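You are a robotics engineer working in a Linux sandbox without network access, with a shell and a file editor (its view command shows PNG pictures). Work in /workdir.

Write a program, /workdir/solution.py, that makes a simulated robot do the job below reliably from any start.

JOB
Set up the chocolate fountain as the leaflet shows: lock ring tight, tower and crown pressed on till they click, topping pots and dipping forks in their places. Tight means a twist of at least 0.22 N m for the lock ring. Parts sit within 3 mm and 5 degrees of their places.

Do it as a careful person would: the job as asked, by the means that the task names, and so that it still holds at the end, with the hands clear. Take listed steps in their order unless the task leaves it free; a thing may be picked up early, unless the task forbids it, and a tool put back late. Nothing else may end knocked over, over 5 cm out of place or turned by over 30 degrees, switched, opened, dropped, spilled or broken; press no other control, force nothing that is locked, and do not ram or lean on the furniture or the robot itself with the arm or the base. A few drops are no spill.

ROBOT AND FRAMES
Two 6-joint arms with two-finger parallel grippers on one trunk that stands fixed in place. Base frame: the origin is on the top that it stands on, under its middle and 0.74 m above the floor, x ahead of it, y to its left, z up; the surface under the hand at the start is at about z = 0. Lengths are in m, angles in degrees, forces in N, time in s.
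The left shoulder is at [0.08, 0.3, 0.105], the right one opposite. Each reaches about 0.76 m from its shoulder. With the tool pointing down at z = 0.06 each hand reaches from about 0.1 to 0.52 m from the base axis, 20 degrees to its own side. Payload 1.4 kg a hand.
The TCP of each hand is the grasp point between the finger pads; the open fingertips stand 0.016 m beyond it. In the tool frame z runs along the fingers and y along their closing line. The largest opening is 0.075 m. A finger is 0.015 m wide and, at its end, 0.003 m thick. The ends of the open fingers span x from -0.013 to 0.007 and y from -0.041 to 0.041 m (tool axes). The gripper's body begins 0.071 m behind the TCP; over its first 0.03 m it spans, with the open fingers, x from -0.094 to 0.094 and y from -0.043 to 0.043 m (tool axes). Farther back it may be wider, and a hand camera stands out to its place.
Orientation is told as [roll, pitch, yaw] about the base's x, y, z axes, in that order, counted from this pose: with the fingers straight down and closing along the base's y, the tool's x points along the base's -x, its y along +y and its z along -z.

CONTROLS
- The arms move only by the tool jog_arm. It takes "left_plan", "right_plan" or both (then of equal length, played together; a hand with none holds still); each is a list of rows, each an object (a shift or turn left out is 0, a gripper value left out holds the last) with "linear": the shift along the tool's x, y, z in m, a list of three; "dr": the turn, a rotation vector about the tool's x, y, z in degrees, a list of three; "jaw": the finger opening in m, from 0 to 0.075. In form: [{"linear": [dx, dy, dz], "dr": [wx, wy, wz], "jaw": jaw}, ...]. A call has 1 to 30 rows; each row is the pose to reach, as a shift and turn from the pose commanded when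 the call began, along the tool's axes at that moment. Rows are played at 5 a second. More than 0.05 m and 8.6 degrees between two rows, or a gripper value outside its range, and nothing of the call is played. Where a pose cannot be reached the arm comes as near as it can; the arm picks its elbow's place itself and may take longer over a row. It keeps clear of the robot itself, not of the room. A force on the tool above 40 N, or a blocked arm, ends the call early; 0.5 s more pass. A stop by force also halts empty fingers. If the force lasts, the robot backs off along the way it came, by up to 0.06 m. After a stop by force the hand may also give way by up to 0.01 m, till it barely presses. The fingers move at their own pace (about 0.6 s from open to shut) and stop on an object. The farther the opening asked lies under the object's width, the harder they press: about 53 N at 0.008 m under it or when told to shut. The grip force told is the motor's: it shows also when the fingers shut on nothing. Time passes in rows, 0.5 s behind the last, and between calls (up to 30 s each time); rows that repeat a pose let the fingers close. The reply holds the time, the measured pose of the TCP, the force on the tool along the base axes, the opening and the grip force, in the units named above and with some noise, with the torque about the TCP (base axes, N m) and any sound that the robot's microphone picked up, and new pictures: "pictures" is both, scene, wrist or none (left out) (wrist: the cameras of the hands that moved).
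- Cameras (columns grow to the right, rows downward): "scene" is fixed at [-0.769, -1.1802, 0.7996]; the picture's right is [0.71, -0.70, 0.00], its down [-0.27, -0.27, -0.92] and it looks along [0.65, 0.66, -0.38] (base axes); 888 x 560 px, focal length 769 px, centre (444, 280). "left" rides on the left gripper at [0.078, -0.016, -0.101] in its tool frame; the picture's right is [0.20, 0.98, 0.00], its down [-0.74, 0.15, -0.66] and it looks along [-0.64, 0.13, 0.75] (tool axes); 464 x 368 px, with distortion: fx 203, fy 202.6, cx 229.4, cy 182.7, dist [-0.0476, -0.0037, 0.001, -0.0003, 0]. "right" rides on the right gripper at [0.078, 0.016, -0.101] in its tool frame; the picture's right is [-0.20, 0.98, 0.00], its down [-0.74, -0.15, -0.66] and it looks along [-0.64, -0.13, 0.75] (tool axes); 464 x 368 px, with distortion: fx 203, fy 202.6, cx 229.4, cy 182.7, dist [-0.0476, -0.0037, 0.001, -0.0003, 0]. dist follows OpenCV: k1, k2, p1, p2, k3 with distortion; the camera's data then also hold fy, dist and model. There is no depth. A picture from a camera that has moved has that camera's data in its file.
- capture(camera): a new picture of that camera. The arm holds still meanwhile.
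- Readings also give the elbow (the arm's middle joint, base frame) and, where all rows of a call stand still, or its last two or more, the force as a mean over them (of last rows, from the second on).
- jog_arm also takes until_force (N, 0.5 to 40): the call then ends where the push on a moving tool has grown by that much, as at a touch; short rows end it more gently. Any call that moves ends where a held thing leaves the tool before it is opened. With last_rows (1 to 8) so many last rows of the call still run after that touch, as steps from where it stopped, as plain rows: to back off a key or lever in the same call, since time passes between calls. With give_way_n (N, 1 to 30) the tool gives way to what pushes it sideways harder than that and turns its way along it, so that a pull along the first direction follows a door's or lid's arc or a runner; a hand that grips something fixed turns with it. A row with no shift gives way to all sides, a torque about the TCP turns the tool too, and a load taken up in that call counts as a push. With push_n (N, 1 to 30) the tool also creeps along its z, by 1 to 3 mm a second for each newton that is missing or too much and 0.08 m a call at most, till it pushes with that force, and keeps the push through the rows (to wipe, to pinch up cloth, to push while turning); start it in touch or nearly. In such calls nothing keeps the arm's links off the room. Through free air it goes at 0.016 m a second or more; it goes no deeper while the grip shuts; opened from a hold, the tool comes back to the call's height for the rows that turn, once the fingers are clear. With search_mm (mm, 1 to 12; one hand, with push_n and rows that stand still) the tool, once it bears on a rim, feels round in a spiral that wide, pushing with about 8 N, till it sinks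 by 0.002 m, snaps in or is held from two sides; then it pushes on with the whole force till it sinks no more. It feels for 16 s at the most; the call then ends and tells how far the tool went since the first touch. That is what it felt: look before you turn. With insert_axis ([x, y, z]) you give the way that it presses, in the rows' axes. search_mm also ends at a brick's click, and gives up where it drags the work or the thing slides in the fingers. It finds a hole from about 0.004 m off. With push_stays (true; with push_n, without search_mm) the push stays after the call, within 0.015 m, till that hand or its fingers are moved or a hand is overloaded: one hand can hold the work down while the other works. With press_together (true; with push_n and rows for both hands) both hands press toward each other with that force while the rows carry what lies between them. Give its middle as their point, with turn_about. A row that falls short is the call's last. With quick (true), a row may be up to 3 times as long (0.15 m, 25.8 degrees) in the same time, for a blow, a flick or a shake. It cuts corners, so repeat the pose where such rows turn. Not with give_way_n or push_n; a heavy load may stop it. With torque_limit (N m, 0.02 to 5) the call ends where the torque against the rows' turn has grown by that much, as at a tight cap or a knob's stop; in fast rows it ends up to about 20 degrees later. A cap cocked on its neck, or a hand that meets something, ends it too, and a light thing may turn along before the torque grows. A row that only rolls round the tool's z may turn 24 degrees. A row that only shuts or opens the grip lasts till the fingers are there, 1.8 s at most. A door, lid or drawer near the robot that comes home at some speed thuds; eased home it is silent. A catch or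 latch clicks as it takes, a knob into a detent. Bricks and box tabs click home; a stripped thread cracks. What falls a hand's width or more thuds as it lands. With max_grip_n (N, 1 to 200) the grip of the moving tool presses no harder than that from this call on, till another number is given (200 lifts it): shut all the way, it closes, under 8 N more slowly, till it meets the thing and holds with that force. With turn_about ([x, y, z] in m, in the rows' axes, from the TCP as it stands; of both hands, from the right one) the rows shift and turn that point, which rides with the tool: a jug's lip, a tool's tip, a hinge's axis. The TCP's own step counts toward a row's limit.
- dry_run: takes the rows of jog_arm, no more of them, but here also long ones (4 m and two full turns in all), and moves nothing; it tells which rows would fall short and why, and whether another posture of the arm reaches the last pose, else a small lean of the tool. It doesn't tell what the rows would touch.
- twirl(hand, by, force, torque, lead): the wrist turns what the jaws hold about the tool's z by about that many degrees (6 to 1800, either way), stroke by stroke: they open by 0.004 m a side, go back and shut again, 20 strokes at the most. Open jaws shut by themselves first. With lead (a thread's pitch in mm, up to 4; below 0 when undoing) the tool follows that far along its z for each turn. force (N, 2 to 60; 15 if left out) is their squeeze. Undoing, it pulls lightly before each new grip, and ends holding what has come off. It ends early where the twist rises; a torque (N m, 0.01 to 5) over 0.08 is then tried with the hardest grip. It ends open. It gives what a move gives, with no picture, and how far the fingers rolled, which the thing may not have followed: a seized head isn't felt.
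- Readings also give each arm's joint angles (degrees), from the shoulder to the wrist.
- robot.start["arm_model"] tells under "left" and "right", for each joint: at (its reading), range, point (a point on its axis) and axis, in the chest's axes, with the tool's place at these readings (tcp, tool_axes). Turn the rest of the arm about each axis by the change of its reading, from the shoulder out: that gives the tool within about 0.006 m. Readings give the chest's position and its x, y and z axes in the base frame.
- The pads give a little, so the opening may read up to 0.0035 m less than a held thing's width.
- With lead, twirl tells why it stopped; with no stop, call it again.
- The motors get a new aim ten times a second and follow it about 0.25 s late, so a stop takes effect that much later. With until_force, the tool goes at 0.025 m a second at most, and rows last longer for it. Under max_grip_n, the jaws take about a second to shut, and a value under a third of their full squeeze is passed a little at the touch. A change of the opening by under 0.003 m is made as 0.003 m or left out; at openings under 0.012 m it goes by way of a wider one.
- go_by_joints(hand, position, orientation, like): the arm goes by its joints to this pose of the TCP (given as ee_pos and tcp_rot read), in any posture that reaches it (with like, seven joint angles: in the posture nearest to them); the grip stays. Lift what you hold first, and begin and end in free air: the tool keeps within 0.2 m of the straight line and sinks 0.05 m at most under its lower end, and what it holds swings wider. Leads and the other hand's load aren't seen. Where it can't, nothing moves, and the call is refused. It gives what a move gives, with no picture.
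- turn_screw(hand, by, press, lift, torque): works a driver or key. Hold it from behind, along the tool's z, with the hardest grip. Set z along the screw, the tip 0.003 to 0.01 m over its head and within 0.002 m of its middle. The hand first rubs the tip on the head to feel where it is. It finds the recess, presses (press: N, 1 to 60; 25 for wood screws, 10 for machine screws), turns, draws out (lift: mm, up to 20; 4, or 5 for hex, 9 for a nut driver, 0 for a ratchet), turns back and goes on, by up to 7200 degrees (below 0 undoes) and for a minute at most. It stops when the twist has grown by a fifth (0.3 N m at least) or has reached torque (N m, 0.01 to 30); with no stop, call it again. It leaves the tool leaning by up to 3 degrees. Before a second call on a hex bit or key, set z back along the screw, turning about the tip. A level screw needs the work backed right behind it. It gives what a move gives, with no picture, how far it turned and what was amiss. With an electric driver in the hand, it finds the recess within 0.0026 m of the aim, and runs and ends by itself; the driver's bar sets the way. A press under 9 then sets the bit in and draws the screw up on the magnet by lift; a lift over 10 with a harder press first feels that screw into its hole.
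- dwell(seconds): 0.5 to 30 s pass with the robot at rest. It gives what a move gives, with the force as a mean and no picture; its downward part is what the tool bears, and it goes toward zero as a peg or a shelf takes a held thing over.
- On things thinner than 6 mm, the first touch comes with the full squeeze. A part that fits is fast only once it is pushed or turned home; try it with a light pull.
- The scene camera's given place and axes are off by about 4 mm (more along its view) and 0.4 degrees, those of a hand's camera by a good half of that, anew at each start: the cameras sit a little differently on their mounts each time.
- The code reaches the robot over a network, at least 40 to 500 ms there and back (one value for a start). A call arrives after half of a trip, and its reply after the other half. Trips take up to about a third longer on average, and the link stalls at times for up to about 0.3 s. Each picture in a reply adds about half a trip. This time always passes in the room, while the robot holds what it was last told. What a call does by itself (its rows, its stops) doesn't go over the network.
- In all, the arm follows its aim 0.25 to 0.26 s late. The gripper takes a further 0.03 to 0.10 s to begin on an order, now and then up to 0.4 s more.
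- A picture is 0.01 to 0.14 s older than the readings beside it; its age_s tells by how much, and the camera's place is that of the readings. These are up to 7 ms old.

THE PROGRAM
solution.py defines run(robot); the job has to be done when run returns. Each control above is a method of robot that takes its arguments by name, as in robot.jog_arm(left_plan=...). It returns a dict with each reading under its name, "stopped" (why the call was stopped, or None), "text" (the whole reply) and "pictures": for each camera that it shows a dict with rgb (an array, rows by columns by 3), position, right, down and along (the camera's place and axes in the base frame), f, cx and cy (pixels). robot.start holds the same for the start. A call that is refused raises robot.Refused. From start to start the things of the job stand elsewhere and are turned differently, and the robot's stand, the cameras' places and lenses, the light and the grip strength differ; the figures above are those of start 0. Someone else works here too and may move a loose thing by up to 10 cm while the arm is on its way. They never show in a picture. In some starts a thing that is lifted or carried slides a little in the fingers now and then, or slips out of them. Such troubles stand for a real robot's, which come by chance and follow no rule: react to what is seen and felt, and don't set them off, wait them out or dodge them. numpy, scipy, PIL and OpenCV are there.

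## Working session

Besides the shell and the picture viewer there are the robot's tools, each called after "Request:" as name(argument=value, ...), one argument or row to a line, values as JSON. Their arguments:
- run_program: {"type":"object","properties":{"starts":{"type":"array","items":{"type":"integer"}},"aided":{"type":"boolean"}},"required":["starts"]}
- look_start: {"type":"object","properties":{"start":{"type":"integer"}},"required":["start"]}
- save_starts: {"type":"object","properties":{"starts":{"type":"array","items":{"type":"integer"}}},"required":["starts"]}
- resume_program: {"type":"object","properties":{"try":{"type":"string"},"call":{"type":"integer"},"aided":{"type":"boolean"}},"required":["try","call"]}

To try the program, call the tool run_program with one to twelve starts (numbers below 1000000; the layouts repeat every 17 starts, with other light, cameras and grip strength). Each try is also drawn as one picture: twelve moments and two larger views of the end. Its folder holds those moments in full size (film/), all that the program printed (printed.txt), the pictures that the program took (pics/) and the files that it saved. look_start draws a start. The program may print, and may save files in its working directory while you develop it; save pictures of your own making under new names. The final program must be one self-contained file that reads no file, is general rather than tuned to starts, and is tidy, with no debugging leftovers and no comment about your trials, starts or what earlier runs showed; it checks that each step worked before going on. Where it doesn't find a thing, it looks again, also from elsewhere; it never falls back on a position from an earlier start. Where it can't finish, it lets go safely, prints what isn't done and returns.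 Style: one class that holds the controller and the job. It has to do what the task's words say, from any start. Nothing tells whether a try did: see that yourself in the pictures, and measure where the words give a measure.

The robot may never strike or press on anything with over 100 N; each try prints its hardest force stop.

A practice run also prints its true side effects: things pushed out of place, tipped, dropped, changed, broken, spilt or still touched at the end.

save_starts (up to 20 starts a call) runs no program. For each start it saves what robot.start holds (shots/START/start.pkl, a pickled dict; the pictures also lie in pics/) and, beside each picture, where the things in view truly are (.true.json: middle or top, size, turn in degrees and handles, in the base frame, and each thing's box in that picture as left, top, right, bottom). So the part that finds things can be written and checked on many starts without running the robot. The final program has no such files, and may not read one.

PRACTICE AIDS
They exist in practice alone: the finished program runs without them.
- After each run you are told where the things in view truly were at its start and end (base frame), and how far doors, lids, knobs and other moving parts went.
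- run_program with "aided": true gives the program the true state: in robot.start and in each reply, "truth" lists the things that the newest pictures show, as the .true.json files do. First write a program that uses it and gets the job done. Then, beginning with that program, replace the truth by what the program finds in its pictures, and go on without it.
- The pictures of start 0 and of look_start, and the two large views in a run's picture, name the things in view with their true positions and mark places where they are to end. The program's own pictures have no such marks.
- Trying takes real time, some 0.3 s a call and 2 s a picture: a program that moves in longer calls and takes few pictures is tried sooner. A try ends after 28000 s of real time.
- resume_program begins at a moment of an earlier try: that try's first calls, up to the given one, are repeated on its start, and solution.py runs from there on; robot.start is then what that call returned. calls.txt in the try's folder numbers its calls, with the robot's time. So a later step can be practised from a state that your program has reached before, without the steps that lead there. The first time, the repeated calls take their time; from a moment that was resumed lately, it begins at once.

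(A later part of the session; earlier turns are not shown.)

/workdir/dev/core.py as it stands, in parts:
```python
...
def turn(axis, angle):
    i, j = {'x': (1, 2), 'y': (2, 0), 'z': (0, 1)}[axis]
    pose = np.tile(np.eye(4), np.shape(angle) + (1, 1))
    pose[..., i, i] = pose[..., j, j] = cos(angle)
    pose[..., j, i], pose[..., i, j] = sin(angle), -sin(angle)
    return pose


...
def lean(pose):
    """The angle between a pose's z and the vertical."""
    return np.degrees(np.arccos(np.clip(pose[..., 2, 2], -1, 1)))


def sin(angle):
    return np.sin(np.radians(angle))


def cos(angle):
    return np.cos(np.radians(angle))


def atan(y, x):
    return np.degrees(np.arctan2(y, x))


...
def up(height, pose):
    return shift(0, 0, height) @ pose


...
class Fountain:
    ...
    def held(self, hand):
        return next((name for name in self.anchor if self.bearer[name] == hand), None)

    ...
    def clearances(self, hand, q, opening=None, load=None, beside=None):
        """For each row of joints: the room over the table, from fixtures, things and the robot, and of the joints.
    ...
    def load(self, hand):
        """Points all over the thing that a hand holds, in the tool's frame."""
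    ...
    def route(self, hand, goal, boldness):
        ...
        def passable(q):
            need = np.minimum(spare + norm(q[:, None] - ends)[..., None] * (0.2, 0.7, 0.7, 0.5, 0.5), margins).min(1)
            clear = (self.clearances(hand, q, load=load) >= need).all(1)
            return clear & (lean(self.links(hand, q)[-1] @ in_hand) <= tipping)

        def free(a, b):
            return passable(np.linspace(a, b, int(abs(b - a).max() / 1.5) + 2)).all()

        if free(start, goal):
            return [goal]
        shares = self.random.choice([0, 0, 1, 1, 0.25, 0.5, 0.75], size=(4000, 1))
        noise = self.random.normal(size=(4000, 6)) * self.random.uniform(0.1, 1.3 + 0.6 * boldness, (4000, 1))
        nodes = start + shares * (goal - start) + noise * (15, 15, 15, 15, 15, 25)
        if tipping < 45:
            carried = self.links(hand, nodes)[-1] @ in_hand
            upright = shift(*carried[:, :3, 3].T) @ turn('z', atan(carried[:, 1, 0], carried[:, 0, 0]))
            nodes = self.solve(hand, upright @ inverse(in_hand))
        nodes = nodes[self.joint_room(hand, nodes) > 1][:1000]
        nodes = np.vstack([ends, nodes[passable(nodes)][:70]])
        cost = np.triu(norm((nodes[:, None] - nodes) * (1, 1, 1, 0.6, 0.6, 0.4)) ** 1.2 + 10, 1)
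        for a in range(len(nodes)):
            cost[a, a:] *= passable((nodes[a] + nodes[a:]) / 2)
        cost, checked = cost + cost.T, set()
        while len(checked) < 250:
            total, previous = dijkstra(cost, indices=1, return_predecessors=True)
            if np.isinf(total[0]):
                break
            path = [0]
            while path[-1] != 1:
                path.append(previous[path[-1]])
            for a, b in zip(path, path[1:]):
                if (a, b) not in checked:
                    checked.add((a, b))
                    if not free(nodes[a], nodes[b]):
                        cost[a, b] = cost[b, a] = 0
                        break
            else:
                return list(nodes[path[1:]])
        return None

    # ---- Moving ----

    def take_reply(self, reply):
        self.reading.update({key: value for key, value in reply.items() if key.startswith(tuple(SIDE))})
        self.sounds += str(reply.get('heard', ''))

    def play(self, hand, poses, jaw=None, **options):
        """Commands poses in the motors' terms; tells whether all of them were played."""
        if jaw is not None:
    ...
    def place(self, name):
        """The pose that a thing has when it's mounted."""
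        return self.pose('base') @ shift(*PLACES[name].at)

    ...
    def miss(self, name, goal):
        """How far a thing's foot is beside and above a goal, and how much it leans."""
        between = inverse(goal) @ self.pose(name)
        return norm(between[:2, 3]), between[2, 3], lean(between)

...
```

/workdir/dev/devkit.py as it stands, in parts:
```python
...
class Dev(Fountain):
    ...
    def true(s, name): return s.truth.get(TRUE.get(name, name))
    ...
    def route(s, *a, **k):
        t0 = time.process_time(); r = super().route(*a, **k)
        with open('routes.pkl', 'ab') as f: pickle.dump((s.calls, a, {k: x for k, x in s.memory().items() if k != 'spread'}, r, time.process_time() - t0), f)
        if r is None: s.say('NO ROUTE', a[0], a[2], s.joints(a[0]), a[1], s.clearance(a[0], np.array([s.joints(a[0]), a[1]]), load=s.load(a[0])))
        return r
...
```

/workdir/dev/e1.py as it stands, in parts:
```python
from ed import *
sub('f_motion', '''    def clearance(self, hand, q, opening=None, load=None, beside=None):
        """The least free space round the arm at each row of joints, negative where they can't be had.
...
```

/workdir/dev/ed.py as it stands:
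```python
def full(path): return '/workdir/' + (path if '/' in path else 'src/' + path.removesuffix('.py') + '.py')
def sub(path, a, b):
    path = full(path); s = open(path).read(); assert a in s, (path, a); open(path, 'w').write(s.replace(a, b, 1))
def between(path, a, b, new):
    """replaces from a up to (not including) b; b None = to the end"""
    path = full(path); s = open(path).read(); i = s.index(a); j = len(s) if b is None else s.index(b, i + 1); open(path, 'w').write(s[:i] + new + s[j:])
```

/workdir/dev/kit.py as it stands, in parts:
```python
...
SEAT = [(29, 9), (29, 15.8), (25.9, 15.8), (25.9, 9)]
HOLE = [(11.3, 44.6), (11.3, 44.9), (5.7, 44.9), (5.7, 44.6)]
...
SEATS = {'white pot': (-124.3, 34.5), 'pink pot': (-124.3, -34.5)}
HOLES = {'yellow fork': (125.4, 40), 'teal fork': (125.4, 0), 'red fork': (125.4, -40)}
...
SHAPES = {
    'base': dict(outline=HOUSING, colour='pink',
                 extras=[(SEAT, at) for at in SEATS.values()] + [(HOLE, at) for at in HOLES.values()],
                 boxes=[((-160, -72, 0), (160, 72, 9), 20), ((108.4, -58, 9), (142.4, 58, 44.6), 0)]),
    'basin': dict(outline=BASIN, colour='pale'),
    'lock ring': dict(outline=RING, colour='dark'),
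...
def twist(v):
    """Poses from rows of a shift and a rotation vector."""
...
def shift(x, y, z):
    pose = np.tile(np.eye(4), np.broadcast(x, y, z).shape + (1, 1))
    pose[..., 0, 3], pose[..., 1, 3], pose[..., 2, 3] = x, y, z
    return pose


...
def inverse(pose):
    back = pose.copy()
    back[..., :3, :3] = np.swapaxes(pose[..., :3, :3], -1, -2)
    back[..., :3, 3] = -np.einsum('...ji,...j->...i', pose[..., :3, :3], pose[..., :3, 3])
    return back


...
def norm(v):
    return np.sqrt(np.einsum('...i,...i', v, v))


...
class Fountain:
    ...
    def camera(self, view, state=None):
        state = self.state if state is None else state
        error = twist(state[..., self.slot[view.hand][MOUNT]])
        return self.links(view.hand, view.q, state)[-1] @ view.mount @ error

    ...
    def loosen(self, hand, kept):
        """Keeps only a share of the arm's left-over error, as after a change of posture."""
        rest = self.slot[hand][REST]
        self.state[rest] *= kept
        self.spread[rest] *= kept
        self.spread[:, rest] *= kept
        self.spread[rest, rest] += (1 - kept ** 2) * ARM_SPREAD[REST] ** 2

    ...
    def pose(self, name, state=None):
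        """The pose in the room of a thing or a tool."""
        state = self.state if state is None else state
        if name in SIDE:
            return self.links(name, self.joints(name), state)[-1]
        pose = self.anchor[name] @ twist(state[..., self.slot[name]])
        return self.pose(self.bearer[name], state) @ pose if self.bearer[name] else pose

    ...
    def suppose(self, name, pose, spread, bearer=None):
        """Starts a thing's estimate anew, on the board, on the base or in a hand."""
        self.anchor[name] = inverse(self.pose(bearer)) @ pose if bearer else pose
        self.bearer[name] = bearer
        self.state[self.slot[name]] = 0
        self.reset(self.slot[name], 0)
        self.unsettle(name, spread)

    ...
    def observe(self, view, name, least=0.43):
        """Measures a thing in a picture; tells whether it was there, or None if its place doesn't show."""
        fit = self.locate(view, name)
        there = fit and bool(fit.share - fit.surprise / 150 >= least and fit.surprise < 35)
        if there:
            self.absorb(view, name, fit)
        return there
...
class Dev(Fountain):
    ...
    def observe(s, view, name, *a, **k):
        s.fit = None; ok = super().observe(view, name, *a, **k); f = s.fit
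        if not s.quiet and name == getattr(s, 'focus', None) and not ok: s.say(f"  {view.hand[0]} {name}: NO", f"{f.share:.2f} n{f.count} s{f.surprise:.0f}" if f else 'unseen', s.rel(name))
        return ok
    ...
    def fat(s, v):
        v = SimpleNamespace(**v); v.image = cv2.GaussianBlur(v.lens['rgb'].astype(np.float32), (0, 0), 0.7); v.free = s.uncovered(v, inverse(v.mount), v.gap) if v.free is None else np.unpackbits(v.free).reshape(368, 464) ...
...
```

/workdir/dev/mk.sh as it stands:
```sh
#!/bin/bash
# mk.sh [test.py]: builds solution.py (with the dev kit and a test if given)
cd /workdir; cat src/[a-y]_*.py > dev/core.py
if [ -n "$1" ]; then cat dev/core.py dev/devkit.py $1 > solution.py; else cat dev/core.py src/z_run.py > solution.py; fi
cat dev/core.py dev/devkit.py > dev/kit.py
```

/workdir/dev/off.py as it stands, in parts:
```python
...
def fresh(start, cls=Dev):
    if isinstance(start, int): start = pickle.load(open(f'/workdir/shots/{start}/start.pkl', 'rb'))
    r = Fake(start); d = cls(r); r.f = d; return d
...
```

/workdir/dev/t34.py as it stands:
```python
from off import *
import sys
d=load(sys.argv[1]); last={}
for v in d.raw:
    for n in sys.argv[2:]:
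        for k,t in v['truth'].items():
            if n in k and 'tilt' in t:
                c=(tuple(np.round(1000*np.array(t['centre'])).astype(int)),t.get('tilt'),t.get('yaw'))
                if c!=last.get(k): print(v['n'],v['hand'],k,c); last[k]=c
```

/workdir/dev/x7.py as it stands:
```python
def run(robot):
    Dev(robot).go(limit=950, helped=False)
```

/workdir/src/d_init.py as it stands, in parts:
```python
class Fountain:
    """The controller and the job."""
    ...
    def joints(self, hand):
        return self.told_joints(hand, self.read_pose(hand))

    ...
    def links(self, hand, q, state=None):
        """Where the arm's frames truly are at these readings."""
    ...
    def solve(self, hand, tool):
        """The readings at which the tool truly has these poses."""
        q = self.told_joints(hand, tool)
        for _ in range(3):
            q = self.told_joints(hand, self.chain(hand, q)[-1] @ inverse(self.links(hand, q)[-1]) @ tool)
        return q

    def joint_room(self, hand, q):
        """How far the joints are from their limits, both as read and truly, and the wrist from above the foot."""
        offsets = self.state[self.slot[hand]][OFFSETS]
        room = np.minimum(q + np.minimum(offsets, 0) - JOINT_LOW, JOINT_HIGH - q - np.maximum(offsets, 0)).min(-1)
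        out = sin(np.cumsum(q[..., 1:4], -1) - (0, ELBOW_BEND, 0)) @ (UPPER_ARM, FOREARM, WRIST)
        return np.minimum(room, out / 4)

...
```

```bash
cd /workdir/dev; cat show.py; sed 's/  */ /g' ../runs/037_start90/dev.txt | sed -n '/CK crown/,/CK pink/p' | cut -c1-150; python - <<'E'
import json
J=json.load(open('/workdir/start0/pics/000_scene.json')); print(list(J))
import glob
f=glob.glob('/workdir/shots/0/pics/*scene*.true.json')[0]; J=json.load(open(f)); print(type(J), J.keys() if isinstance(J,dict) else J[0])
E
```

```text
from off import *
import sys
# show.py RUN k cols crop n1 n2 ... (n:name draws only that thing; n- draws nothing)
d=load(sys.argv[1]); k,cols,crop=map(int,sys.argv[2:5]); ims=[]
for a in sys.argv[5:]:
    n=int(a.split(':')[0].rstrip('-')); v=after(d,n); names=[] if a.endswith('-') else [x for x in d.anchor if a.split(':')[1] in x] if ':' in a else None
    ims.append(draw(d,v,names,k,crop=crop or None))
save(ims,cols)
[397] CK crown t=915 wall 2773 cpu 326 rss 272 free 1167
[397] fetch white pot False ('left', 21, -15, 47)
[408] gap 46.0 47 [-0.8 -1.5 0.8 0.2 0.3 0.1]
[416] align 0.9 -0.2 0.7 [ 35.6 123.7 44.8] lean 0.7 true [ 37 122 45] 1
[418] sink 2 [0.2 0.7 0.3] [-2.0, 1.1, -0.3] [ 34.9 123.9 34.7] lean 0.3 true [ 36 122 35] 1
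[420] align 0.5 -0.3 0.4 [ 34.9 123.6 35.7] lean 0.4 true [ 36 122 36] 1
[424] released [0.82, 0.81]
[424] INSTALL white pot True [ 35. 124.2 34. ] lean 0.0 true [ 35 122 34] 0
[424] CK white pot t=968 wall 2897 cpu 342 rss 272 free 1169
[424] fetch pink pot False ('left', 20, 30, 47)
[434] gap 46.2 47 [ 2. 0.4 0.6 -0.3 0.2 -0.1]
[442] align 0.6 -0.5 0.3 [-33.6 124.1 44.5] lean 0.4 true [-34 123 46] 2
[444] sink 2 [0.3 3.4 0.2] [0.5, -0.5, 1.1] [-33.7 124.6 37.4] lean 0.2 true [-34 124 39] 2
[448] align 0.6 0.7 1.1 [-33.6 124.4 36.7] lean 1.1 true [-34 124 38] 2
[452] released [0.54, 0.55]
[452] INSTALL pink pot True [-34. 124.4 34. ] lean 0.0 true [-34 123 34] 0
[452] CK pink pot t=1015 wall 2997 cpu 352 rss 272 free 1172
['position', 'right', 'down', 'along', 'f', 'cx', 'cy', 'age_s']
<class 'dict'> dict_keys(['time_s', 'things'])
```

```bash
cd /workdir/dev; python show.py 037_start90 3 2 600 415:base 424:pot 441:base 452:pot 2>&1 | tail -3; python - <<'E'
from off import *
d=load('037_start90'); print([(v['n'],v['hand'][0]) for v in d.raw if 405<v['n']<456])
E
```

```text
    v = d.fat(next(v for v in d.raw if v['n'] == n)); m = v.before
              ~~~~^^^^^^^^^^^^^^^^^^^^^^^^^^^^^^^^^
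StopIteration
[(410, 'l'), (412, 'l'), (416, 'l'), (418, 'l'), (420, 'l'), (424, 'l'), (426, 'l'), (430, 'l'), (436, 'l'), (438, 'l'), (442, 'l'), (444, 'l'), (448, 'l'), (452, 'l'), (455, 'r')]
```

```bash
cd /workdir/dev; python show.py 037_start90 2 2 0 416 424 442 452
```

```text
(no output)
```

View /workdir/v/a.png

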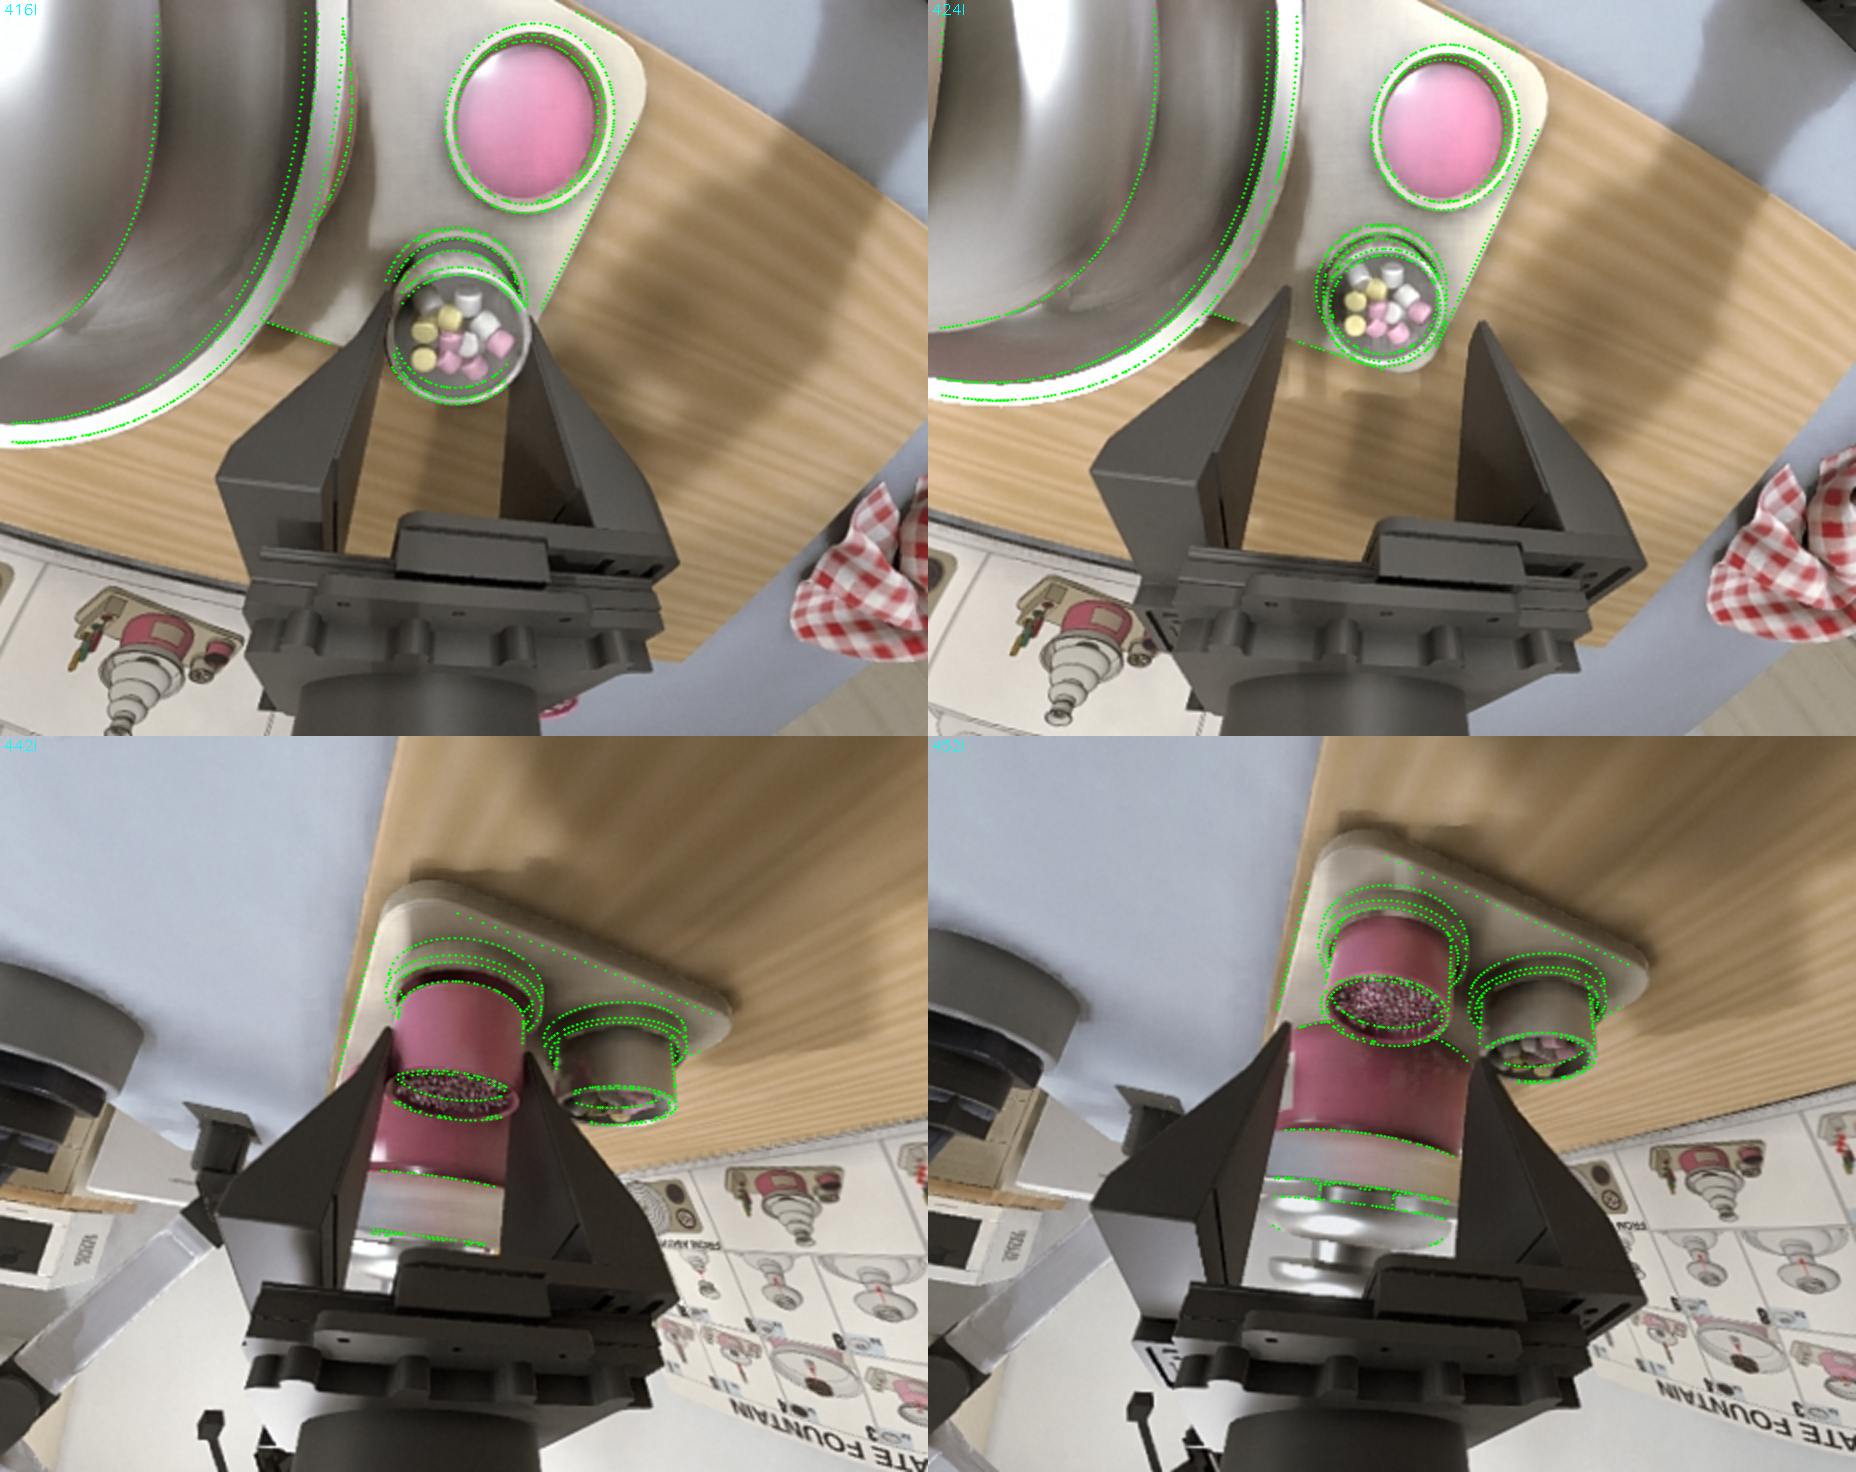

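```bash
cd /workdir/dev; cat > t48.py <<'E'
import kit
from kit import *
kit.SHAPES['base']['extras']=[]
parts={f'seat{i}':(SEAT,at) for i,at in enumerate(SEATS.values())}; parts.update({f'hole{i}':(HOLE,at) for i,at in enumerate(HOLES.values())})
for n,(o,at) in parts.items(): kit.SHAPES[n]=dict(outline=o,colour='pale')
from off import *
import sys
for run in sys.argv[1:]:
    d=load(run); d.quiet=True; L=open(d.folder+'/dev.txt').read(); stop=int([l for l in L.splitlines() if 'CK crown' in l][0].split(']')[0][1:])
    start=int([l for l in L.splitlines() if 'CK tower' in l][0].split(']')[0][1:])
    raw=[v for v in d.raw if v['n']<=87]; m=raw[20]['before']
    # arms as known after calibration
    d.state[:56]=m['state'][:56]; d.spread[:56,:56]=4*m['spread'][:56,:56]
    P=m['anchor']['base']@twist(m['state'][56:62]); d.suppose('base',P,(2,2,0.1,0.1,0.1,1))
    for n,(o,at_) in parts.items(): d.suppose(n,P@shift(*at_,0),(2,2,0.7,0.01,0.01,0.01),'base'); d.spread[d.scale[n],d.scale[n]]=0
    for v in raw:
        v=d.fat(v); d.reading.update(v.before['reading']); d.loosen(v.hand,0)
        if d.observe(v,'base'):
            for n in parts:
                if norm(d.camera(v)[:3,3]-d.pose(n)[:3,3])<330: d.observe(v,n,0.5)
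    print(run[-2:],*[(inverse(d.pose('base'))@d.pose(n))[:3,3] for n in parts],flush=True)
E
(python t48.py 037_start90 037_start91 037_start83 037_start81 > /tmp/a.txt 2>&1 & python t48.py 037_start80 037_start85 037_start88 037_start89 > /tmp/b.txt 2>&1; wait); cat /tmp/a.txt /tmp/b.txt; python t34.py 037_start84 holder; python t34.py 037_start86 'fountain base'
```

```text
Traceback (most recent call last):
  File "/workdir/dev/t48.py", line 20, in <module>
    if norm(d.camera(v)[:3,3]-d.pose(n)[:3,3])<330: d.observe(v,n,0.5)
                                                    ~~~~~~~~~^^^^^^^^^
  File "/workdir/dev/kit.py", line 1785, in observe
    s.fit = None; ok = super().observe(view, name, *a, **k); f = s.fit
                       ~~~~~~~~~~~~~~~^^^^^^^^^^^^^^^^^^^^^
  File "/workdir/dev/kit.py", line 739, in observe
    fit = self.locate(view, name)
  File "/workdir/dev/kit.py", line 1790, in locate
    def locate(s, view, name): s.fit = super().locate(view, name); return s.fit
                                       ~~~~~~~~~~~~~~^^^^^^^^^^^^
  File "/workdir/dev/kit.py", line 703, in locate
    points = self.edges(name, expected, camera)[0]
             ~~~~~~~~~~^^^^^^^^^^^^^^^^^^^^^^^^
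  File "/workdir/dev/kit.py", line 453, in edges
    x, y, r, z, slope = model.sides[::stride].T
    ^^^^^^^^^^^^^^^^^
ValueError: not enough values to unpack (expected 5, got 0)
Traceback (most recent call last):
  File "/workdir/dev/t48.py", line 20, in <module>
    if norm(d.camera(v)[:3,3]-d.pose(n)[:3,3])<330: d.observe(v,n,0.5)
                                                    ~~~~~~~~~^^^^^^^^^
  File "/workdir/dev/kit.py", line 1785, in observe
    s.fit = None; ok = super().observe(view, name, *a, **k); f = s.fit
                       ~~~~~~~~~~~~~~~^^^^^^^^^^^^^^^^^^^^^
  File "/workdir/dev/kit.py", line 739, in observe
    fit = self.locate(view, name)
  File "/workdir/dev/kit.py", line 1790, in locate
    def locate(s, view, name): s.fit = super().locate(view, name); return s.fit
                                       ~~~~~~~~~~~~~~^^^^^^^^^^^^
  File "/workdir/dev/kit.py", line 703, in locate
    points = self.edges(name, expected, camera)[0]
             ~~~~~~~~~~^^^^^^^^^^^^^^^^^^^^^^^^
  File "/workdir/dev/kit.py", line 453, in edges
    x, y, r, z, slope = model.sides[::stride].T
    ^^^^^^^^^^^^^^^^^
ValueError: not enough values to unpack (expected 5, got 0)
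7 left fork holder ((482, -330, 23), 0, 0.0)
749 right fork holder ((482, -330, 24), 3, 0.0)
753 right fork holder ((451, -324, 25), 5, -10.0)
755 right fork holder ((454, -324, 27), 12, -11.0)
759 right fork holder ((450, -324, 23), 0, -10.0)
768 right fork holder ((450, -324, 23), 0, -11.0)
804 right fork holder ((450, -324, 23), 0, -10.0)
854 right fork holder ((450, -323, 23), 0, -11.0)
3 left fountain base ((242, 106, 60), 0, -13.0)
151 left fountain base ((248, 113, 60), 0, -16.0)
604 right fountain base ((248, 114, 60), 0, -16.0)
```

```bash
cd /workdir/dev; sed -i "s/^from off import \*/from off import *\nob=Fountain.build\ndef nb(**k):\n    m=ob(**k); m.sides=m.sides.reshape(-1,5); return m\nFountain.build=staticmethod(nb)/" t48.py; (python t48.py 037_start90 037_start91 037_start83 037_start81 > /tmp/a.txt 2>&1 & python t48.py 037_start80 037_start85 037_start88 037_start89 > /tmp/b.txt 2>&1; wait); cat /tmp/a.txt /tmp/b.txt; sed 's/  */ /g' ../runs/037_start84/dev.txt | awk -F'[][]' '$2>=720 && $2<=800' | cut -c1-170;  sed 's/  */ /g' ../runs/037_start86/dev.txt | awk -F'[][]' '$2>=110 && $2<=200' | cut -c1-190
```

```text
90 [-122.4   34.6    1. ] [-122.7  -33.9    1.4] [125.3  40.1   0.7] [125.3   0.2   0.5] [125.3 -39.8   0.5]
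91 [-122.9   34.5    0.5] [-122.4  -33.6    2. ] [125.3  40.1   0.7] [125.4  -0.    0.7] [125.4 -40.1   0.5]
83 [-122.4   34.4    2. ] [-122.3  -34.     1.5] [125.4  40.4   0.2] [125.6   0.3   0.6] [125.5 -40.1   0.3]
81 [-122.4   33.9    1.3] [-121.9  -34.5    1. ] [125.6  40.    0.9] [125.5  -0.1   0.7] [125.5 -40.3   0.7]
80 [-122.2   34.6    1.4] [-122.2  -34.     1.3] [125.3  40.1   0.8] [125.4   0.1   0.6] [125.3 -39.9   0.5]
85 [-122.6   35.1    0.7] [-122.4  -33.8    1.8] [125.4  40.1   0.6] [125.4   0.1   0.6] [125.4 -40.    0.5]
88 [-121.7   33.6    0.6] [-122.2  -34.5    2.1] [125.5  39.9   0.6] [125.5  -0.1   0.7] [125.5 -40.3   0.9]
89 [-122.5   34.4    1.6] [-122.4  -34.3    1. ] [125.5  40.1   0.7] [125.5   0.1   0.6] [125.4 -40.1   0.5]
[721] sink 2 [1.6 2.1 0. ] [-1.4, -1.1, -0.9] [ 72.6 -104.8 36.1] lean 0.0 true [ 74 -104 37] 1
[725] align 0.9 0.5 0.3 [ 73.6 -104.9 36.5] lean 0.3 true [ 74 -104 37] 1
[729] released [0.55, 0.54]
[729] INSTALL pink pot True [ 73.8 -105.8 34. ] lean 0.0 true [ 74 -104 34] 0
[729] CK pink pot t=1637 wall 4100 cpu 487 rss 379 free 1546
[729] fetch yellow fork False ('right', 22, 30, 12)
[737] gap 11.0 12 [ 0.8 -0.2 1.3 -0.1 0. 0.1]
[739] NO ROUTE right 0 [-4. 13.7 86.3 48.2 90.8 1.5] [81.2 24.5 65.5 60.2 87.1 -1.1] [ 6.4 17.8]
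[739] NO ROUTE right 1 [-4. 13.7 86.3 48.2 90.8 1.5] [81.2 24.5 65.5 60.2 87.1 -1.1] [ 6.4 17.8]
[739] NO ROUTE right 2 [-4. 13.7 86.3 48.2 90.8 1.5] [81.2 24.5 65.5 60.2 87.1 -1.1] [ 6.4 17.8]
[739] NO ROUTE right 3 [-4. 13.7 86.3 48.2 90.8 1.5] [81.2 24.5 65.5 60.2 87.1 -1.1] [ 6.4 17.8]
[745] align 1.4 11.8 1.6 [ 265.8 -370.7 87.1] lean 0.3 true [ 265 -364 90] 3
[749] align 12.6 -10.8 0.9 [ 277.1 -373.2 64.3] lean 1.1 true [ 274 -366 67] 10
[753] align 17.9 -5.9 3.1 [ 250.6 -367.7 69.7] lean 4.3 true [ 247 -362 72] 14
[755] sink -2 [14.5 0.1 2. ] [0.1, 0.1, 4.2] [ 252.9 -369.1 65.7] lean 3.3 true [ 249 -362 68] 13
[759] released [0.43, 0.62]
[759] fetch yellow fork False ('right', 22, 30, 12)
[766] gap 11.0 12 [-1.8 -0.1 -0.8 0.1 -0.4 -0.1]
[768] NO ROUTE right 0 [-4.2 6.8 95.3 44.1 90.3 1.9] [81.6 25. 64.1 61. 88.1 -1.3] [ 2.6 17.8]
[771] post left 0.2 [ 15.7 -5.3 114.8 67.5 51. -69.6]
[778] align 0.8 -1.6 0.7 [-79.5 104.4 108.4] lean 0.7 true [-80 103 110] 1
[781] sink 26 [ 2.5 24.8 0.4] [-0.2, -0.1, 0.6] [-80.5 102.1 97.8] lean 0.4 true [-81 101 100] 2
[784] prop [2.8 3.2 2.1] [0.4, -0.3, 0.4] [-83. 103.1 76.1] lean 2.1 true [-82 103 78] 3
[788] released [0.72, 0.7]
[790] upright yellow fork [1.4 0.1 2.5] [-79. 105.4 73. ] lean 2.4 true [-82 101 73] 5
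[790] INSTALL yellow fork True [-79. 105.4 73. ] lean 2.4 true [-82 101 73] 5
[790] CK yellow fork t=1766 wall 4402 cpu 550 rss 379 free 2537
[790] fetch teal fork False ('right', 21, 30, 12)
[110] sink 10 [0.7 9.7 0.2] [-0.3, 0.0, -1.5] [ 0.7 0.3 102.7] lean 0.2 true [ -1 0 103] 1
[112] sink 0 [1.3 0.6 0.7] [-0.6, -0.2, -2.6] [ 1. 0.6 93.6] lean 0.7 true [-1 0 94] 1
[116] released [0.59, 0.58]
[116] INSTALL basin True [ 0. 0. 93.] lean 0.0 true [ 0 1 93] 0
[116] CK basin t=271 wall 1180 cpu 160 rss 275 free 1185
[116] fetch lock ring False ('left', 19, 0, 46.8)
[125] gap 45.0 46.8 [-0.5 2.2 2. -0.6 -0.1 0.1]
[131] align 1.3 -0.4 0.4 [ -1.2 0.3 109.6] lean 0.4 true [ -1 0 110] 0
[134] align 0.5 0.1 0.2 [ -0.3 0.4 110.1] lean 0.2 true [ 0 0 110] 1
[136] l lock ring: NO 0.33 n201 s3 [-0.5 0.1 98. ] lean 0.1 true [ 0 0 98] 0
[136] l lock ring: NO 0.39 n209 s3 [-0.5 0.1 98. ] lean 0.1 true [ 0 0 98] 0
[136] sink 7 [0.5 5.9 0.1] [-0.1, -0.3, 0.2] [-0.1 0.5 97.9] lean 0.1 true [ 0 0 98] 0
[140] released [0.45, 0.45]
[140] fetch lock ring False ('left', 21, 0, 46.8)
[148] gap 45.4 46.8 [ 0.3 0.5 -0.1 -0.2 0. -0.1]
[154] post right -0.2 [ 82. -19.5 113.7 34.7 116.8 15.5]
[156] r lock ring: NO unseen [ -1.8 -0.3 136.2] lean 0.3 true [ 0 2 130] 1
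[156] l lock ring: NO 0.55 n202 s49 [ -1.8 -0.3 136.2] lean 0.3 true [ 0 2 130] 1
[161] align 0.8 0.2 0.7 [ -0.5 0.4 110.2] lean 0.7 true [ 0 1 111] 0
[164] sink 7 [1. 6.6 0.5] [0.0, 0.5, 0.4] [-0.8 -0.7 98.7] lean 0.5 true [ 0 0 99] 1
[168] released [0.67, 0.66]
[181] stroke 29 [-0.29, -0.37, 0.07] [ 55.2 -1.4 111. 68.9 87.9 -83.2] [-0.3 -0.8 96.7] lean 0.4 true [ 0 0 97] 0
[188] stroke 29 [0.04, 0.15, 0.07] [ 54.7 -1.8 111. 69.1 87.7 -84.2] [-0.3 -0.4 96. ] lean 0.4 true [ 0 0 96] 0
[195] stroke 29 [-0.05, -0.08, 0.03] [ 55.1 -1.2 110.8 69.3 87.7 -83.7] [-0.2 -0.3 94.7] lean 0.3 true [ 0 0 95] 0
```

```bash
cd /workdir/dev; python - <<'E'
from off import *
d=load('037_start86'); ns=[v['n'] for v in d.raw if 138<v['n']<152]; print(ns)
for n in ns:
    v=at(d,n); print(n,d.bearer['lock ring'],np.array(d.miss('lock ring',d.place('lock ring'))),d.true('lock ring')['centre'],d.true('lock ring')['tilt'])
E
python show.py 037_start86 3 3 400 136:ring 140:ring 142:ring 146:ring 151:ring 140- 2>&1 | tail -1; cat > t49.py <<'E'
from off import *
import sys,glob
def cases():
    out=[]
    for f in sorted(glob.glob('/workdir/runs/03[67]_*/routes.pkl')):
        f_=open(f,'rb')
        try:
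            while 1:
                c,a,m,r,t=pickle.load(f_)
                if r is None and a[2]==0: out.append((f.split('/')[-2],c,a,m))
        except EOFError: pass
    return out
def setup(run,m):
    d=fresh(pickle.load(open(f'/workdir/runs/{run}/views.pkl','rb'))); d.say=lambda *a:0
    d.state,d.anchor,d.bearer,d.board,d.board_doubt=m['state'].copy(),dict(m['anchor']),dict(m['bearer']),m['board'],m['board_doubt']; d.reading.update(m['reading']); return d
if __name__=='__main__':
    C=cases(); pickle.dump(C,open('/tmp/cases.pkl','wb'))
    for run,c,a,m in C: print(run,c,a[0],[n for n in m['anchor'] if m['bearer'][n]==a[0]])
E
python t49.py
```

```text
[140, 142, 145, 151]
140 base [0. 0. 0.] [0.242, 0.106, 0.098] 0
142 base [1.2 5.6 5.9] [0.242, 0.106, 0.098] 0
145 base [0.3 4.7 4.5] [0.242, 0.106, 0.098] 0
151 left [ 5.8 27.3  2.4] [0.245, 0.109, 0.128] 2
StopIteration
036_start68 257 right []
036_start69 455 left ['white pot']
036_start71 497 right ['yellow fork']
036_start78 316 left ['large tier']
036_start79 264 right []
037_start81 288 right []
037_start81 446 left ['white pot']
037_start81 472 left ['white pot']
037_start81 508 left ['pink pot']
037_start81 558 right ['yellow fork']
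037_start81 599 right ['teal fork']
037_start83 262 right []
037_start83 491 left ['pink pot']
037_start84 739 right ['yellow fork']
037_start84 768 right ['yellow fork']
037_start86 483 left ['white pot']
037_start88 432 left ['white pot']
037_start88 493 left ['pink pot']
037_start88 539 right ['yellow fork']
037_start90 252 right []
```

```bash
cd /workdir/dev; cat > t50.py <<'E'
from t49 import *
C=pickle.load(open('/tmp/cases.pkl','rb'))
for run,c,a,m in C[int(sys.argv[1])::2]:
    d=setup(run,m); out=[]; t0=time.process_time(); N=0
    for b in (0,1,3):
        R=[Fountain.route(d,a[0],a[1],b) for _ in range(3)]; N+=3
        out.append(f'b{b}:{sum(r is not None for r in R)}/3'+(f"({np.mean([norm(np.diff([d.joints(a[0]),*r],axis=0)).sum() for r in R if r]):.0f})" if any(R) else ''))
    print(run[-2:],c,a[0][0],d.held(a[0]),*out,f'{(time.process_time()-t0)/N:.1f}s',d.clearances(a[0],np.array([d.joints(a[0]),a[1]]),load=d.load(a[0])).round().astype(int).tolist(),flush=True)
E
(timeout 550 python t50.py 0 > /tmp/a.txt 2>&1 & timeout 550 python t50.py 1 > /tmp/b.txt 2>&1; wait); cat /tmp/a.txt /tmp/b.txt
```

```text
68 257 r None b0:2/3(188) b1:3/3(156) b3:3/3(140) 1.2s [[38, 131, 13, 151, 263], [189, 198, 28, 482, 190]]
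71 497 r yellow fork b0:0/3 b1:0/3 b3:1/3(132) 4.5s [[10, 14, 33, 619, 361], [22, 216, 18, 184, 157]]
79 264 r None b0:0/3 b1:1/3(201) b3:3/3(203) 1.4s [[16, 127, 12, 61, 187], [188, 198, 27, 478, 222]]
81 446 l white pot b0:0/3 b1:0/3 b3:0/3 6.1s [[-7, 26, 33, 613, 121], [-7, 184, 18, 261, 80]]
81 508 l pink pot b0:0/3 b1:1/3(93) b3:1/3(88) 3.4s [[-2, 50, 33, 624, 72], [-7, 135, 18, 345, 58]]
81 599 r teal fork b0:2/3(119) b1:2/3(112) b3:2/3(105) 3.5s [[8, 12, 33, 619, 350], [22, 238, 18, 255, 165]]
83 491 l pink pot b0:0/3 b1:0/3 b3:3/3(197) 3.2s [[-1, 31, 33, 614, 493], [-7, 185, 18, 155, 189]]
84 768 r yellow fork b0:0/3 b1:2/3(144) b3:2/3(139) 4.6s [[3, 7, 31, 583, 397], [22, 200, 18, 110, 227]]
88 432 l white pot b0:0/3 b1:0/3 b3:0/3 6.2s [[-3, 16, 33, 604, 103], [-7, 122, 18, 293, 79]]
88 539 r yellow fork b0:0/3 b1:0/3 b3:0/3 4.3s [[9, 13, 31, 620, 349], [22, 215, 18, 165, 150]]
69 455 l white pot b0:0/3 b1:0/3 b3:2/3(259) 3.1s [[-3, 40, 33, 417, 150], [-7, 222, 18, 74, 163]]
78 316 l large tier b0:3/3(83) b1:3/3(72) b3:3/3(68) 2.1s [[-9, 94, 33, 289, 403], [184, 203, 33, 391, 90]]
81 288 r None b0:0/3 b1:0/3 b3:2/3(211) 1.4s [[25, 111, 10, 173, 141], [190, 201, 28, 487, 196]]
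81 472 l white pot b0:0/3 b1:0/3 b3:1/3(259) 2.8s [[-3, 109, 33, 623, 82], [-7, 148, 18, 86, 135]]
81 558 r yellow fork b0:1/3(123) b1:1/3(138) b3:2/3(122) 3.9s [[9, 13, 32, 619, 350], [22, 236, 18, 203, 76]]
83 262 r None b0:2/3(178) b1:3/3(164) b3:3/3(149) 1.0s [[47, 106, 11, 95, 123], [192, 193, 26, 391, 182]]
84 739 r yellow fork b0:0/3 b1:0/3 b3:2/3(135) 4.6s [[6, 10, 30, 604, 356], [22, 200, 18, 104, 236]]
86 483 l white pot b0:1/3(174) b1:0/3 b3:1/3(499) 2.2s [[-1, 66, 33, 545, 83], [-7, 231, 18, 63, 158]]
88 493 l pink pot b0:0/3 b1:1/3(179) b3:2/3(170) 2.7s [[-4, 108, 33, 606, 115], [-7, 101, 17, 457, 55]]
90 252 r None b0:2/3(166) b1:3/3(142) b3:3/3(140) 1.1s [[39, 130, 13, 221, 259], [190, 195, 28, 475, 193]]
```

```bash
cd /workdir/dev; python - <<'E'
from ed import *
between('f_motion', "        def free(a, b):\n", "    # ---- Moving ----", '''        def free(a, b):
            return passable(np.linspace(a, b, int(abs(b - a).max() / 1.5) + 2)).all()

        if free(start, goal):
            return [goal]
        shares = self.random.choice([0, 0, 1, 1, 0.25, 0.5, 0.75], size=(4000, 1))
        noise = self.random.normal(size=(4000, 6)) * self.random.uniform(0.2, 2, (4000, 1))
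        targets = start + shares * (goal - start) + noise * (15, 15, 15, 15, 15, 25)
        if tipping < 45:
            carried = self.links(hand, targets)[-1] @ in_hand
            upright = shift(*carried[:, :3, 3].T) @ turn('z', atan(carried[:, 1, 0], carried[:, 0, 0]))
            targets = self.solve(hand, upright @ turn('y', 0) @ inverse(in_hand))
        rest, waypoints = self.connect(ends, targets[self.joint_room(hand, targets) > 1][:600], passable), [start]
        while rest:
            skipped = next((index for index in range(len(rest) - 1, 0, -1) if free(waypoints[-1], rest[index])), 0)
            waypoints, rest = waypoints + [rest[skipped]], rest[skipped + 1:]
        return waypoints[1:] or None

    @staticmethod
    def connect(ends, targets, passable):
        """Grows a tree from each end, toward the targets and toward the other tree; gives the path where they meet."""
        trees = [[[end]] for end in ends]
        for count, aims in enumerate(np.array_split(targets, 40)):
            leads = None
            for side in (count % 2, 1 - count % 2):
                tips = np.array([branch[-1] for branch in trees[side]])
                nearest = norm((aims[:, None] - tips) * (1, 1, 1, 0.6, 0.6, 0.4)).argmin(1)
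                steps = aims - tips[nearest]
                shares = np.minimum(1, (45 if leads else 22) / (abs(steps).max(1) + 1e-9))
                lines = tips[nearest] + np.linspace(0, shares[:, None] * steps, 25 if leads else 13)[1:]
                reached = passable(lines.reshape(-1, 6)).reshape(len(lines), -1).cumprod(0).sum(0)
                grown = {i: trees[side][nearest[i]] + [lines[reached[i] - 1, i]] for i in np.flatnonzero(reached)}
                for i, branch in grown.items() if leads else ():
                    if shares[i] == 1 and reached[i] == len(lines):
                        path = branch + leads[i][-2::-1]
                        return (path[::-1] if side else path)[1:]
                leads = list(grown.values())
                if not leads:
                    break
                trees[side] += leads
                aims = np.array([branch[-1] for branch in leads])
        return []

''')
sub('f_motion', "upright @ turn('y', 0) @ inverse", "upright @ inverse")
E
./mk.sh dev/x7.py; sed -i 's/for b in (0,1,3)/for b in (0,1)/' t50.py; (timeout 570 python t50.py 0 > /tmp/a.txt 2>&1 & timeout 570 python t50.py 1 > /tmp/b.txt 2>&1; wait); cat /tmp/a.txt /tmp/b.txt | cut -c1-70
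```

```text
68 257 r None b0:3/3(156) b1:3/3(137) 0.4s [[38, 131, 13, 151, 263], [
71 497 r yellow fork b0:3/3(209) b1:3/3(203) 2.7s [[10, 14, 33, 619, 3
79 264 r None b0:0/3 b1:3/3(192) 1.9s [[16, 127, 12, 61, 187], [188, 1
81 446 l white pot b0:0/3 b1:0/3 3.2s [[-7, 26, 33, 613, 121], [-7, 18
81 508 l pink pot b0:0/3 b1:0/3 2.7s [[-2, 50, 33, 624, 72], [-7, 135,
81 599 r teal fork b0:2/3(158) b1:3/3(138) 2.2s [[8, 12, 33, 619, 350]
83 491 l pink pot b0:2/3(180) b1:0/3 3.1s [[-1, 31, 33, 614, 493], [-7
84 768 r yellow fork b0:3/3(162) b1:3/3(165) 1.7s [[3, 7, 31, 583, 397
88 432 l white pot b0:0/3 b1:0/3 3.3s [[-3, 16, 33, 604, 103], [-7, 12
88 539 r yellow fork b0:3/3(206) b1:3/3(193) 2.1s [[9, 13, 31, 620, 34
69 455 l white pot b0:0/3 b1:2/3(190) 3.6s [[-3, 40, 33, 417, 150], [-
78 316 l large tier b0:3/3(87) b1:3/3(100) 1.6s [[-9, 94, 33, 289, 403
81 288 r None b0:1/3(219) b1:3/3(188) 1.9s [[25, 111, 10, 173, 141], [
81 472 l white pot b0:0/3 b1:0/3 2.4s [[-3, 109, 33, 623, 82], [-7, 14
81 558 r yellow fork b0:3/3(229) b1:2/3(176) 1.9s [[9, 13, 32, 619, 35
83 262 r None b0:3/3(160) b1:3/3(168) 0.2s [[47, 106, 11, 95, 123], [1
84 739 r yellow fork b0:3/3(163) b1:2/3(163) 1.4s [[6, 10, 30, 604, 35
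86 483 l white pot b0:0/3 b1:0/3 3.0s [[-1, 66, 33, 545, 83], [-7, 231
88 493 l pink pot b0:0/3 b1:0/3 2.8s [[-4, 108, 33, 606, 115], [-7, 10
90 252 r None b0:3/3(159) b1:3/3(139) 0.3s [[39, 130, 13, 221, 259], [
```

```bash
cd /workdir/dev; cat > t51.py <<'E'
from t49 import *
C=pickle.load(open('/tmp/cases.pkl','rb'))
for run,c,a,m in C:
    if (run[-2:],c) not in (('81',446),('88',493),('86',483)): continue
    d=setup(run,m); h=a[0]; n=d.held(h); load=d.load(h); G=d.links(h,a[1])[-1]; S=d.pose(h); ih=inverse(S)@d.pose(n)
    print(run,c,'base',d.pose('base')[:3,3],'start',S[:3,3],'goal',G[:3,3],'tool lean',180-lean(G),'x axis',G[:3,0],S[:3,0])
    for z in (0,20,40,60,80,110,140,170,200):
        q=d.solve(h,up(z,G)[None]); print('  up',z,q[0],d.clearances(h,q,load=load)[0].round())
    # best clearance over spin and height along the way round the front
    for ang in range(-120,121,20):
        best=[]
        for r in (125,160,200,250):
            p=d.pose('base')[:3,3]+r*np.array([cos(ang),sin(ang),0]); P=shift(p[0],p[1],np.arange(50,260,20.))[:,None]@turn('z',np.arange(0,360,20.)); q=d.solve(h,P.reshape(-1,4,4)@inverse(ih))
            cl=d.clearances(h,q,load=load); k=cl[:,1:].min(1).argmax(); best.append(f'{cl[k,1:].min():4.0f}@z{P.reshape(-1,4,4)[k,2,3]:.0f}')
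        print('  ang',ang,*best)
E
python t51.py
```

```text
037_start81 446 base [234.   33.3   8. ] start [454.6 428.2  73.3] goal [170.8 -78.5  72.6] tool lean 0.3294463921296824 x axis [-0.1  1.   0. ] [-0.1  1.  -0. ]
  up 0 [74.2 38.6 63.8 79.  87.8 -8.8] [ -7. 184.  18. 261.  80.]
  up 20 [74.2 39.  58.6 83.8 87.8 -8.8] [ 13. 184.  28. 274.  32.]
  up 40 [74.2 40.  52.4 89.1 87.8 -8.9] [ 33. 184.  26. 238. -21.]
  up 60 [74.1 41.9 44.4 95.2 87.8 -8.9] [ 53. 184.  26. 163. -82.]
  up 80 [ 74.1  45.7  32.8 103.   87.8  -9. ] [  73.  184.   28.   72. -160.]
  up 110 [ 74.   52.3  13.8 115.4  87.8  -9.1] [  96.  190.   33.  -33. -284.]
  up 140 [ 73.8  49.9  13.8 117.9  87.8  -9.2] [ 113.  197.   33.  -43. -309.]
  up 170 [ 73.6  47.7  13.8 120.2  87.8  -9.4] [ 129.  204.   33.  -49. -332.]
  up 200 [ 73.5  45.6  13.8 122.3  87.8  -9.6] [ 143.  214.   33.  -50. -353.]
  ang -120   24@z50   33@z70   32@z50  -56@z50
  ang -100   21@z70   26@z50  -19@z50 -140@z50
  ang -80   14@z70    8@z50 -140@z50 -140@z50
  ang -60    9@z70  -10@z50 -140@z50 -140@z50
  ang -40   11@z70   13@z50 -140@z50 -140@z50
  ang -20   23@z50   21@z50  -31@z50 -140@z50
  ang 0   23@z50   33@z50   33@z50  -70@z50
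  ang 20   24@z90   33@z50   33@z50   33@z50
  ang 40   24@z90   33@z90   33@z50   33@z50
  ang 60   23@z90   33@z90   33@z90   33@z50
  ang 80   23@z90   33@z90   33@z50   33@z50
  ang 100   23@z90   33@z90   33@z90   33@z50
  ang 120   22@z110   33@z70   33@z50  -94@z130
037_start86 483 base [251. 117.   8.] start [398.8 442.5  78.8] goal [139.6 182.2  72. ] tool lean 14.367295385565711 x axis [0.8 0.5 0.2] [-0.7  0.7  0.3]
  up 0 [ 89.4 -19.9 136.3  69.7  99.5 -58.3] [ -7. 231.  18.  63. 158.]
  up 20 [ 89.3 -20.9 132.3  74.7  99.5 -58.4] [ 13. 236.  19.  81. 108.]
  up 40 [ 89.2 -21.4 128.   79.4  99.5 -58.5] [ 33. 240.  21. 107.  61.]
  up 60 [ 89.1 -21.5 123.5  84.   99.6 -58.6] [ 53. 247.  23. 126.  15.]
  up 80 [ 89.  -21.2 118.8  88.4  99.6 -58.7] [ 73. 248.  28. 146. -29.]
  up 110 [ 88.9 -20.2 111.3  94.9  99.6 -58.8] [103. 249.  33. 177. -94.]
  up 140 [ 88.7 -18.5 103.1 101.3  99.6 -59. ] [ 133.  252.   33.  208. -158.]
  up 170 [ 88.6 -16.   94.2 107.8  99.6 -59.1] [ 163.  255.   33.  234. -223.]
  up 200 [ 88.5 -12.8  84.1 114.6  99.6 -59.3] [ 193.  259.   33.  231. -291.]
  ang -120   33@z150   33@z50   33@z50   33@z50
  ang -100   33@z150   33@z50   33@z50   33@z50
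  ang -80   30@z130   33@z50   33@z50   33@z50
  ang -60   30@z130   33@z70   33@z70   27@z50
  ang -40   33@z150   33@z90   33@z90   19@z50
  ang -20   30@z130   33@z90   33@z50   27@z50
  ang 0   33@z150   33@z90   33@z90   33@z70
  ang 20   33@z150   33@z90   33@z50   33@z50
  ang 40   33@z150   33@z50   33@z50   33@z50
  ang 60   30@z130   33@z50   33@z50   33@z50
  ang 80   30@z130   33@z50   33@z50   33@z50
  ang 100   25@z50   33@z50   33@z50   33@z50
  ang 120   25@z50   30@z70  -63@z50 -113@z110
037_start88 493 base [241.4  65.    8. ] start [377.7  86.4  75.5] goal [272.2 -59.   71.6] tool lean 0.8930543550378047 x axis [0.6 0.8 0. ] [-0.8 -0.6 -0. ]
  up 0 [ 63.9  40.5  62.   81.5  89.4 -63.9] [ -7. 101.  17. 457.  55.]
  up 20 [ 63.9  40.9  56.7  86.4  89.4 -63.9] [ 13. 104.  20. 448.   6.]
  up 40 [ 63.9  42.   50.2  91.7  89.4 -64. ] [ 33. 107.  23. 411. -47.]
  up 60 [ 63.9  44.1  41.8  98.   89.4 -64. ] [  53.  114.   24.  381. -110.]
  up 80 [ 63.9  48.8  28.5 106.7  89.4 -64. ] [  73.  117.   27.  356. -197.]
  up 110 [ 63.9  53.4  13.8 116.9  89.4 -64. ] [  94.  128.   31.  318. -299.]
  up 140 [ 63.9  51.   13.8 119.3  89.4 -64. ] [ 111.  140.   33.  286. -323.]
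  up 170 [ 63.9  48.8  13.8 121.5  89.4 -64. ] [ 127.  151.   33.  257. -345.]
  up 200 [ 63.8  46.7  13.8 123.6  89.4 -64. ] [ 141.  161.   25.  230. -366.]
  ang -120   20@z70   33@z90   33@z50   19@z50
  ang -100   18@z70   20@z70   28@z50  -59@z50
  ang -80   15@z50   26@z50  -21@z50 -138@z50
  ang -60   12@z70   26@z50  -40@z50 -138@z50
  ang -40   14@z90   26@z50  -61@z50 -138@z50
  ang -20   24@z50   33@z50  -20@z50 -138@z50
  ang 0   24@z50   33@z50   33@z50  -47@z50
  ang 20   24@z50   33@z50   33@z50   33@z50
  ang 40   23@z90   33@z50   33@z50   33@z50
  ang 60   24@z90   33@z90   33@z90   33@z50
  ang 80   22@z110   33@z90   33@z50   33@z50
  ang 100   22@z110   33@z90   33@z70   33@z50
  ang 120   22@z110   33@z90   -2@z70 -129@z130
```

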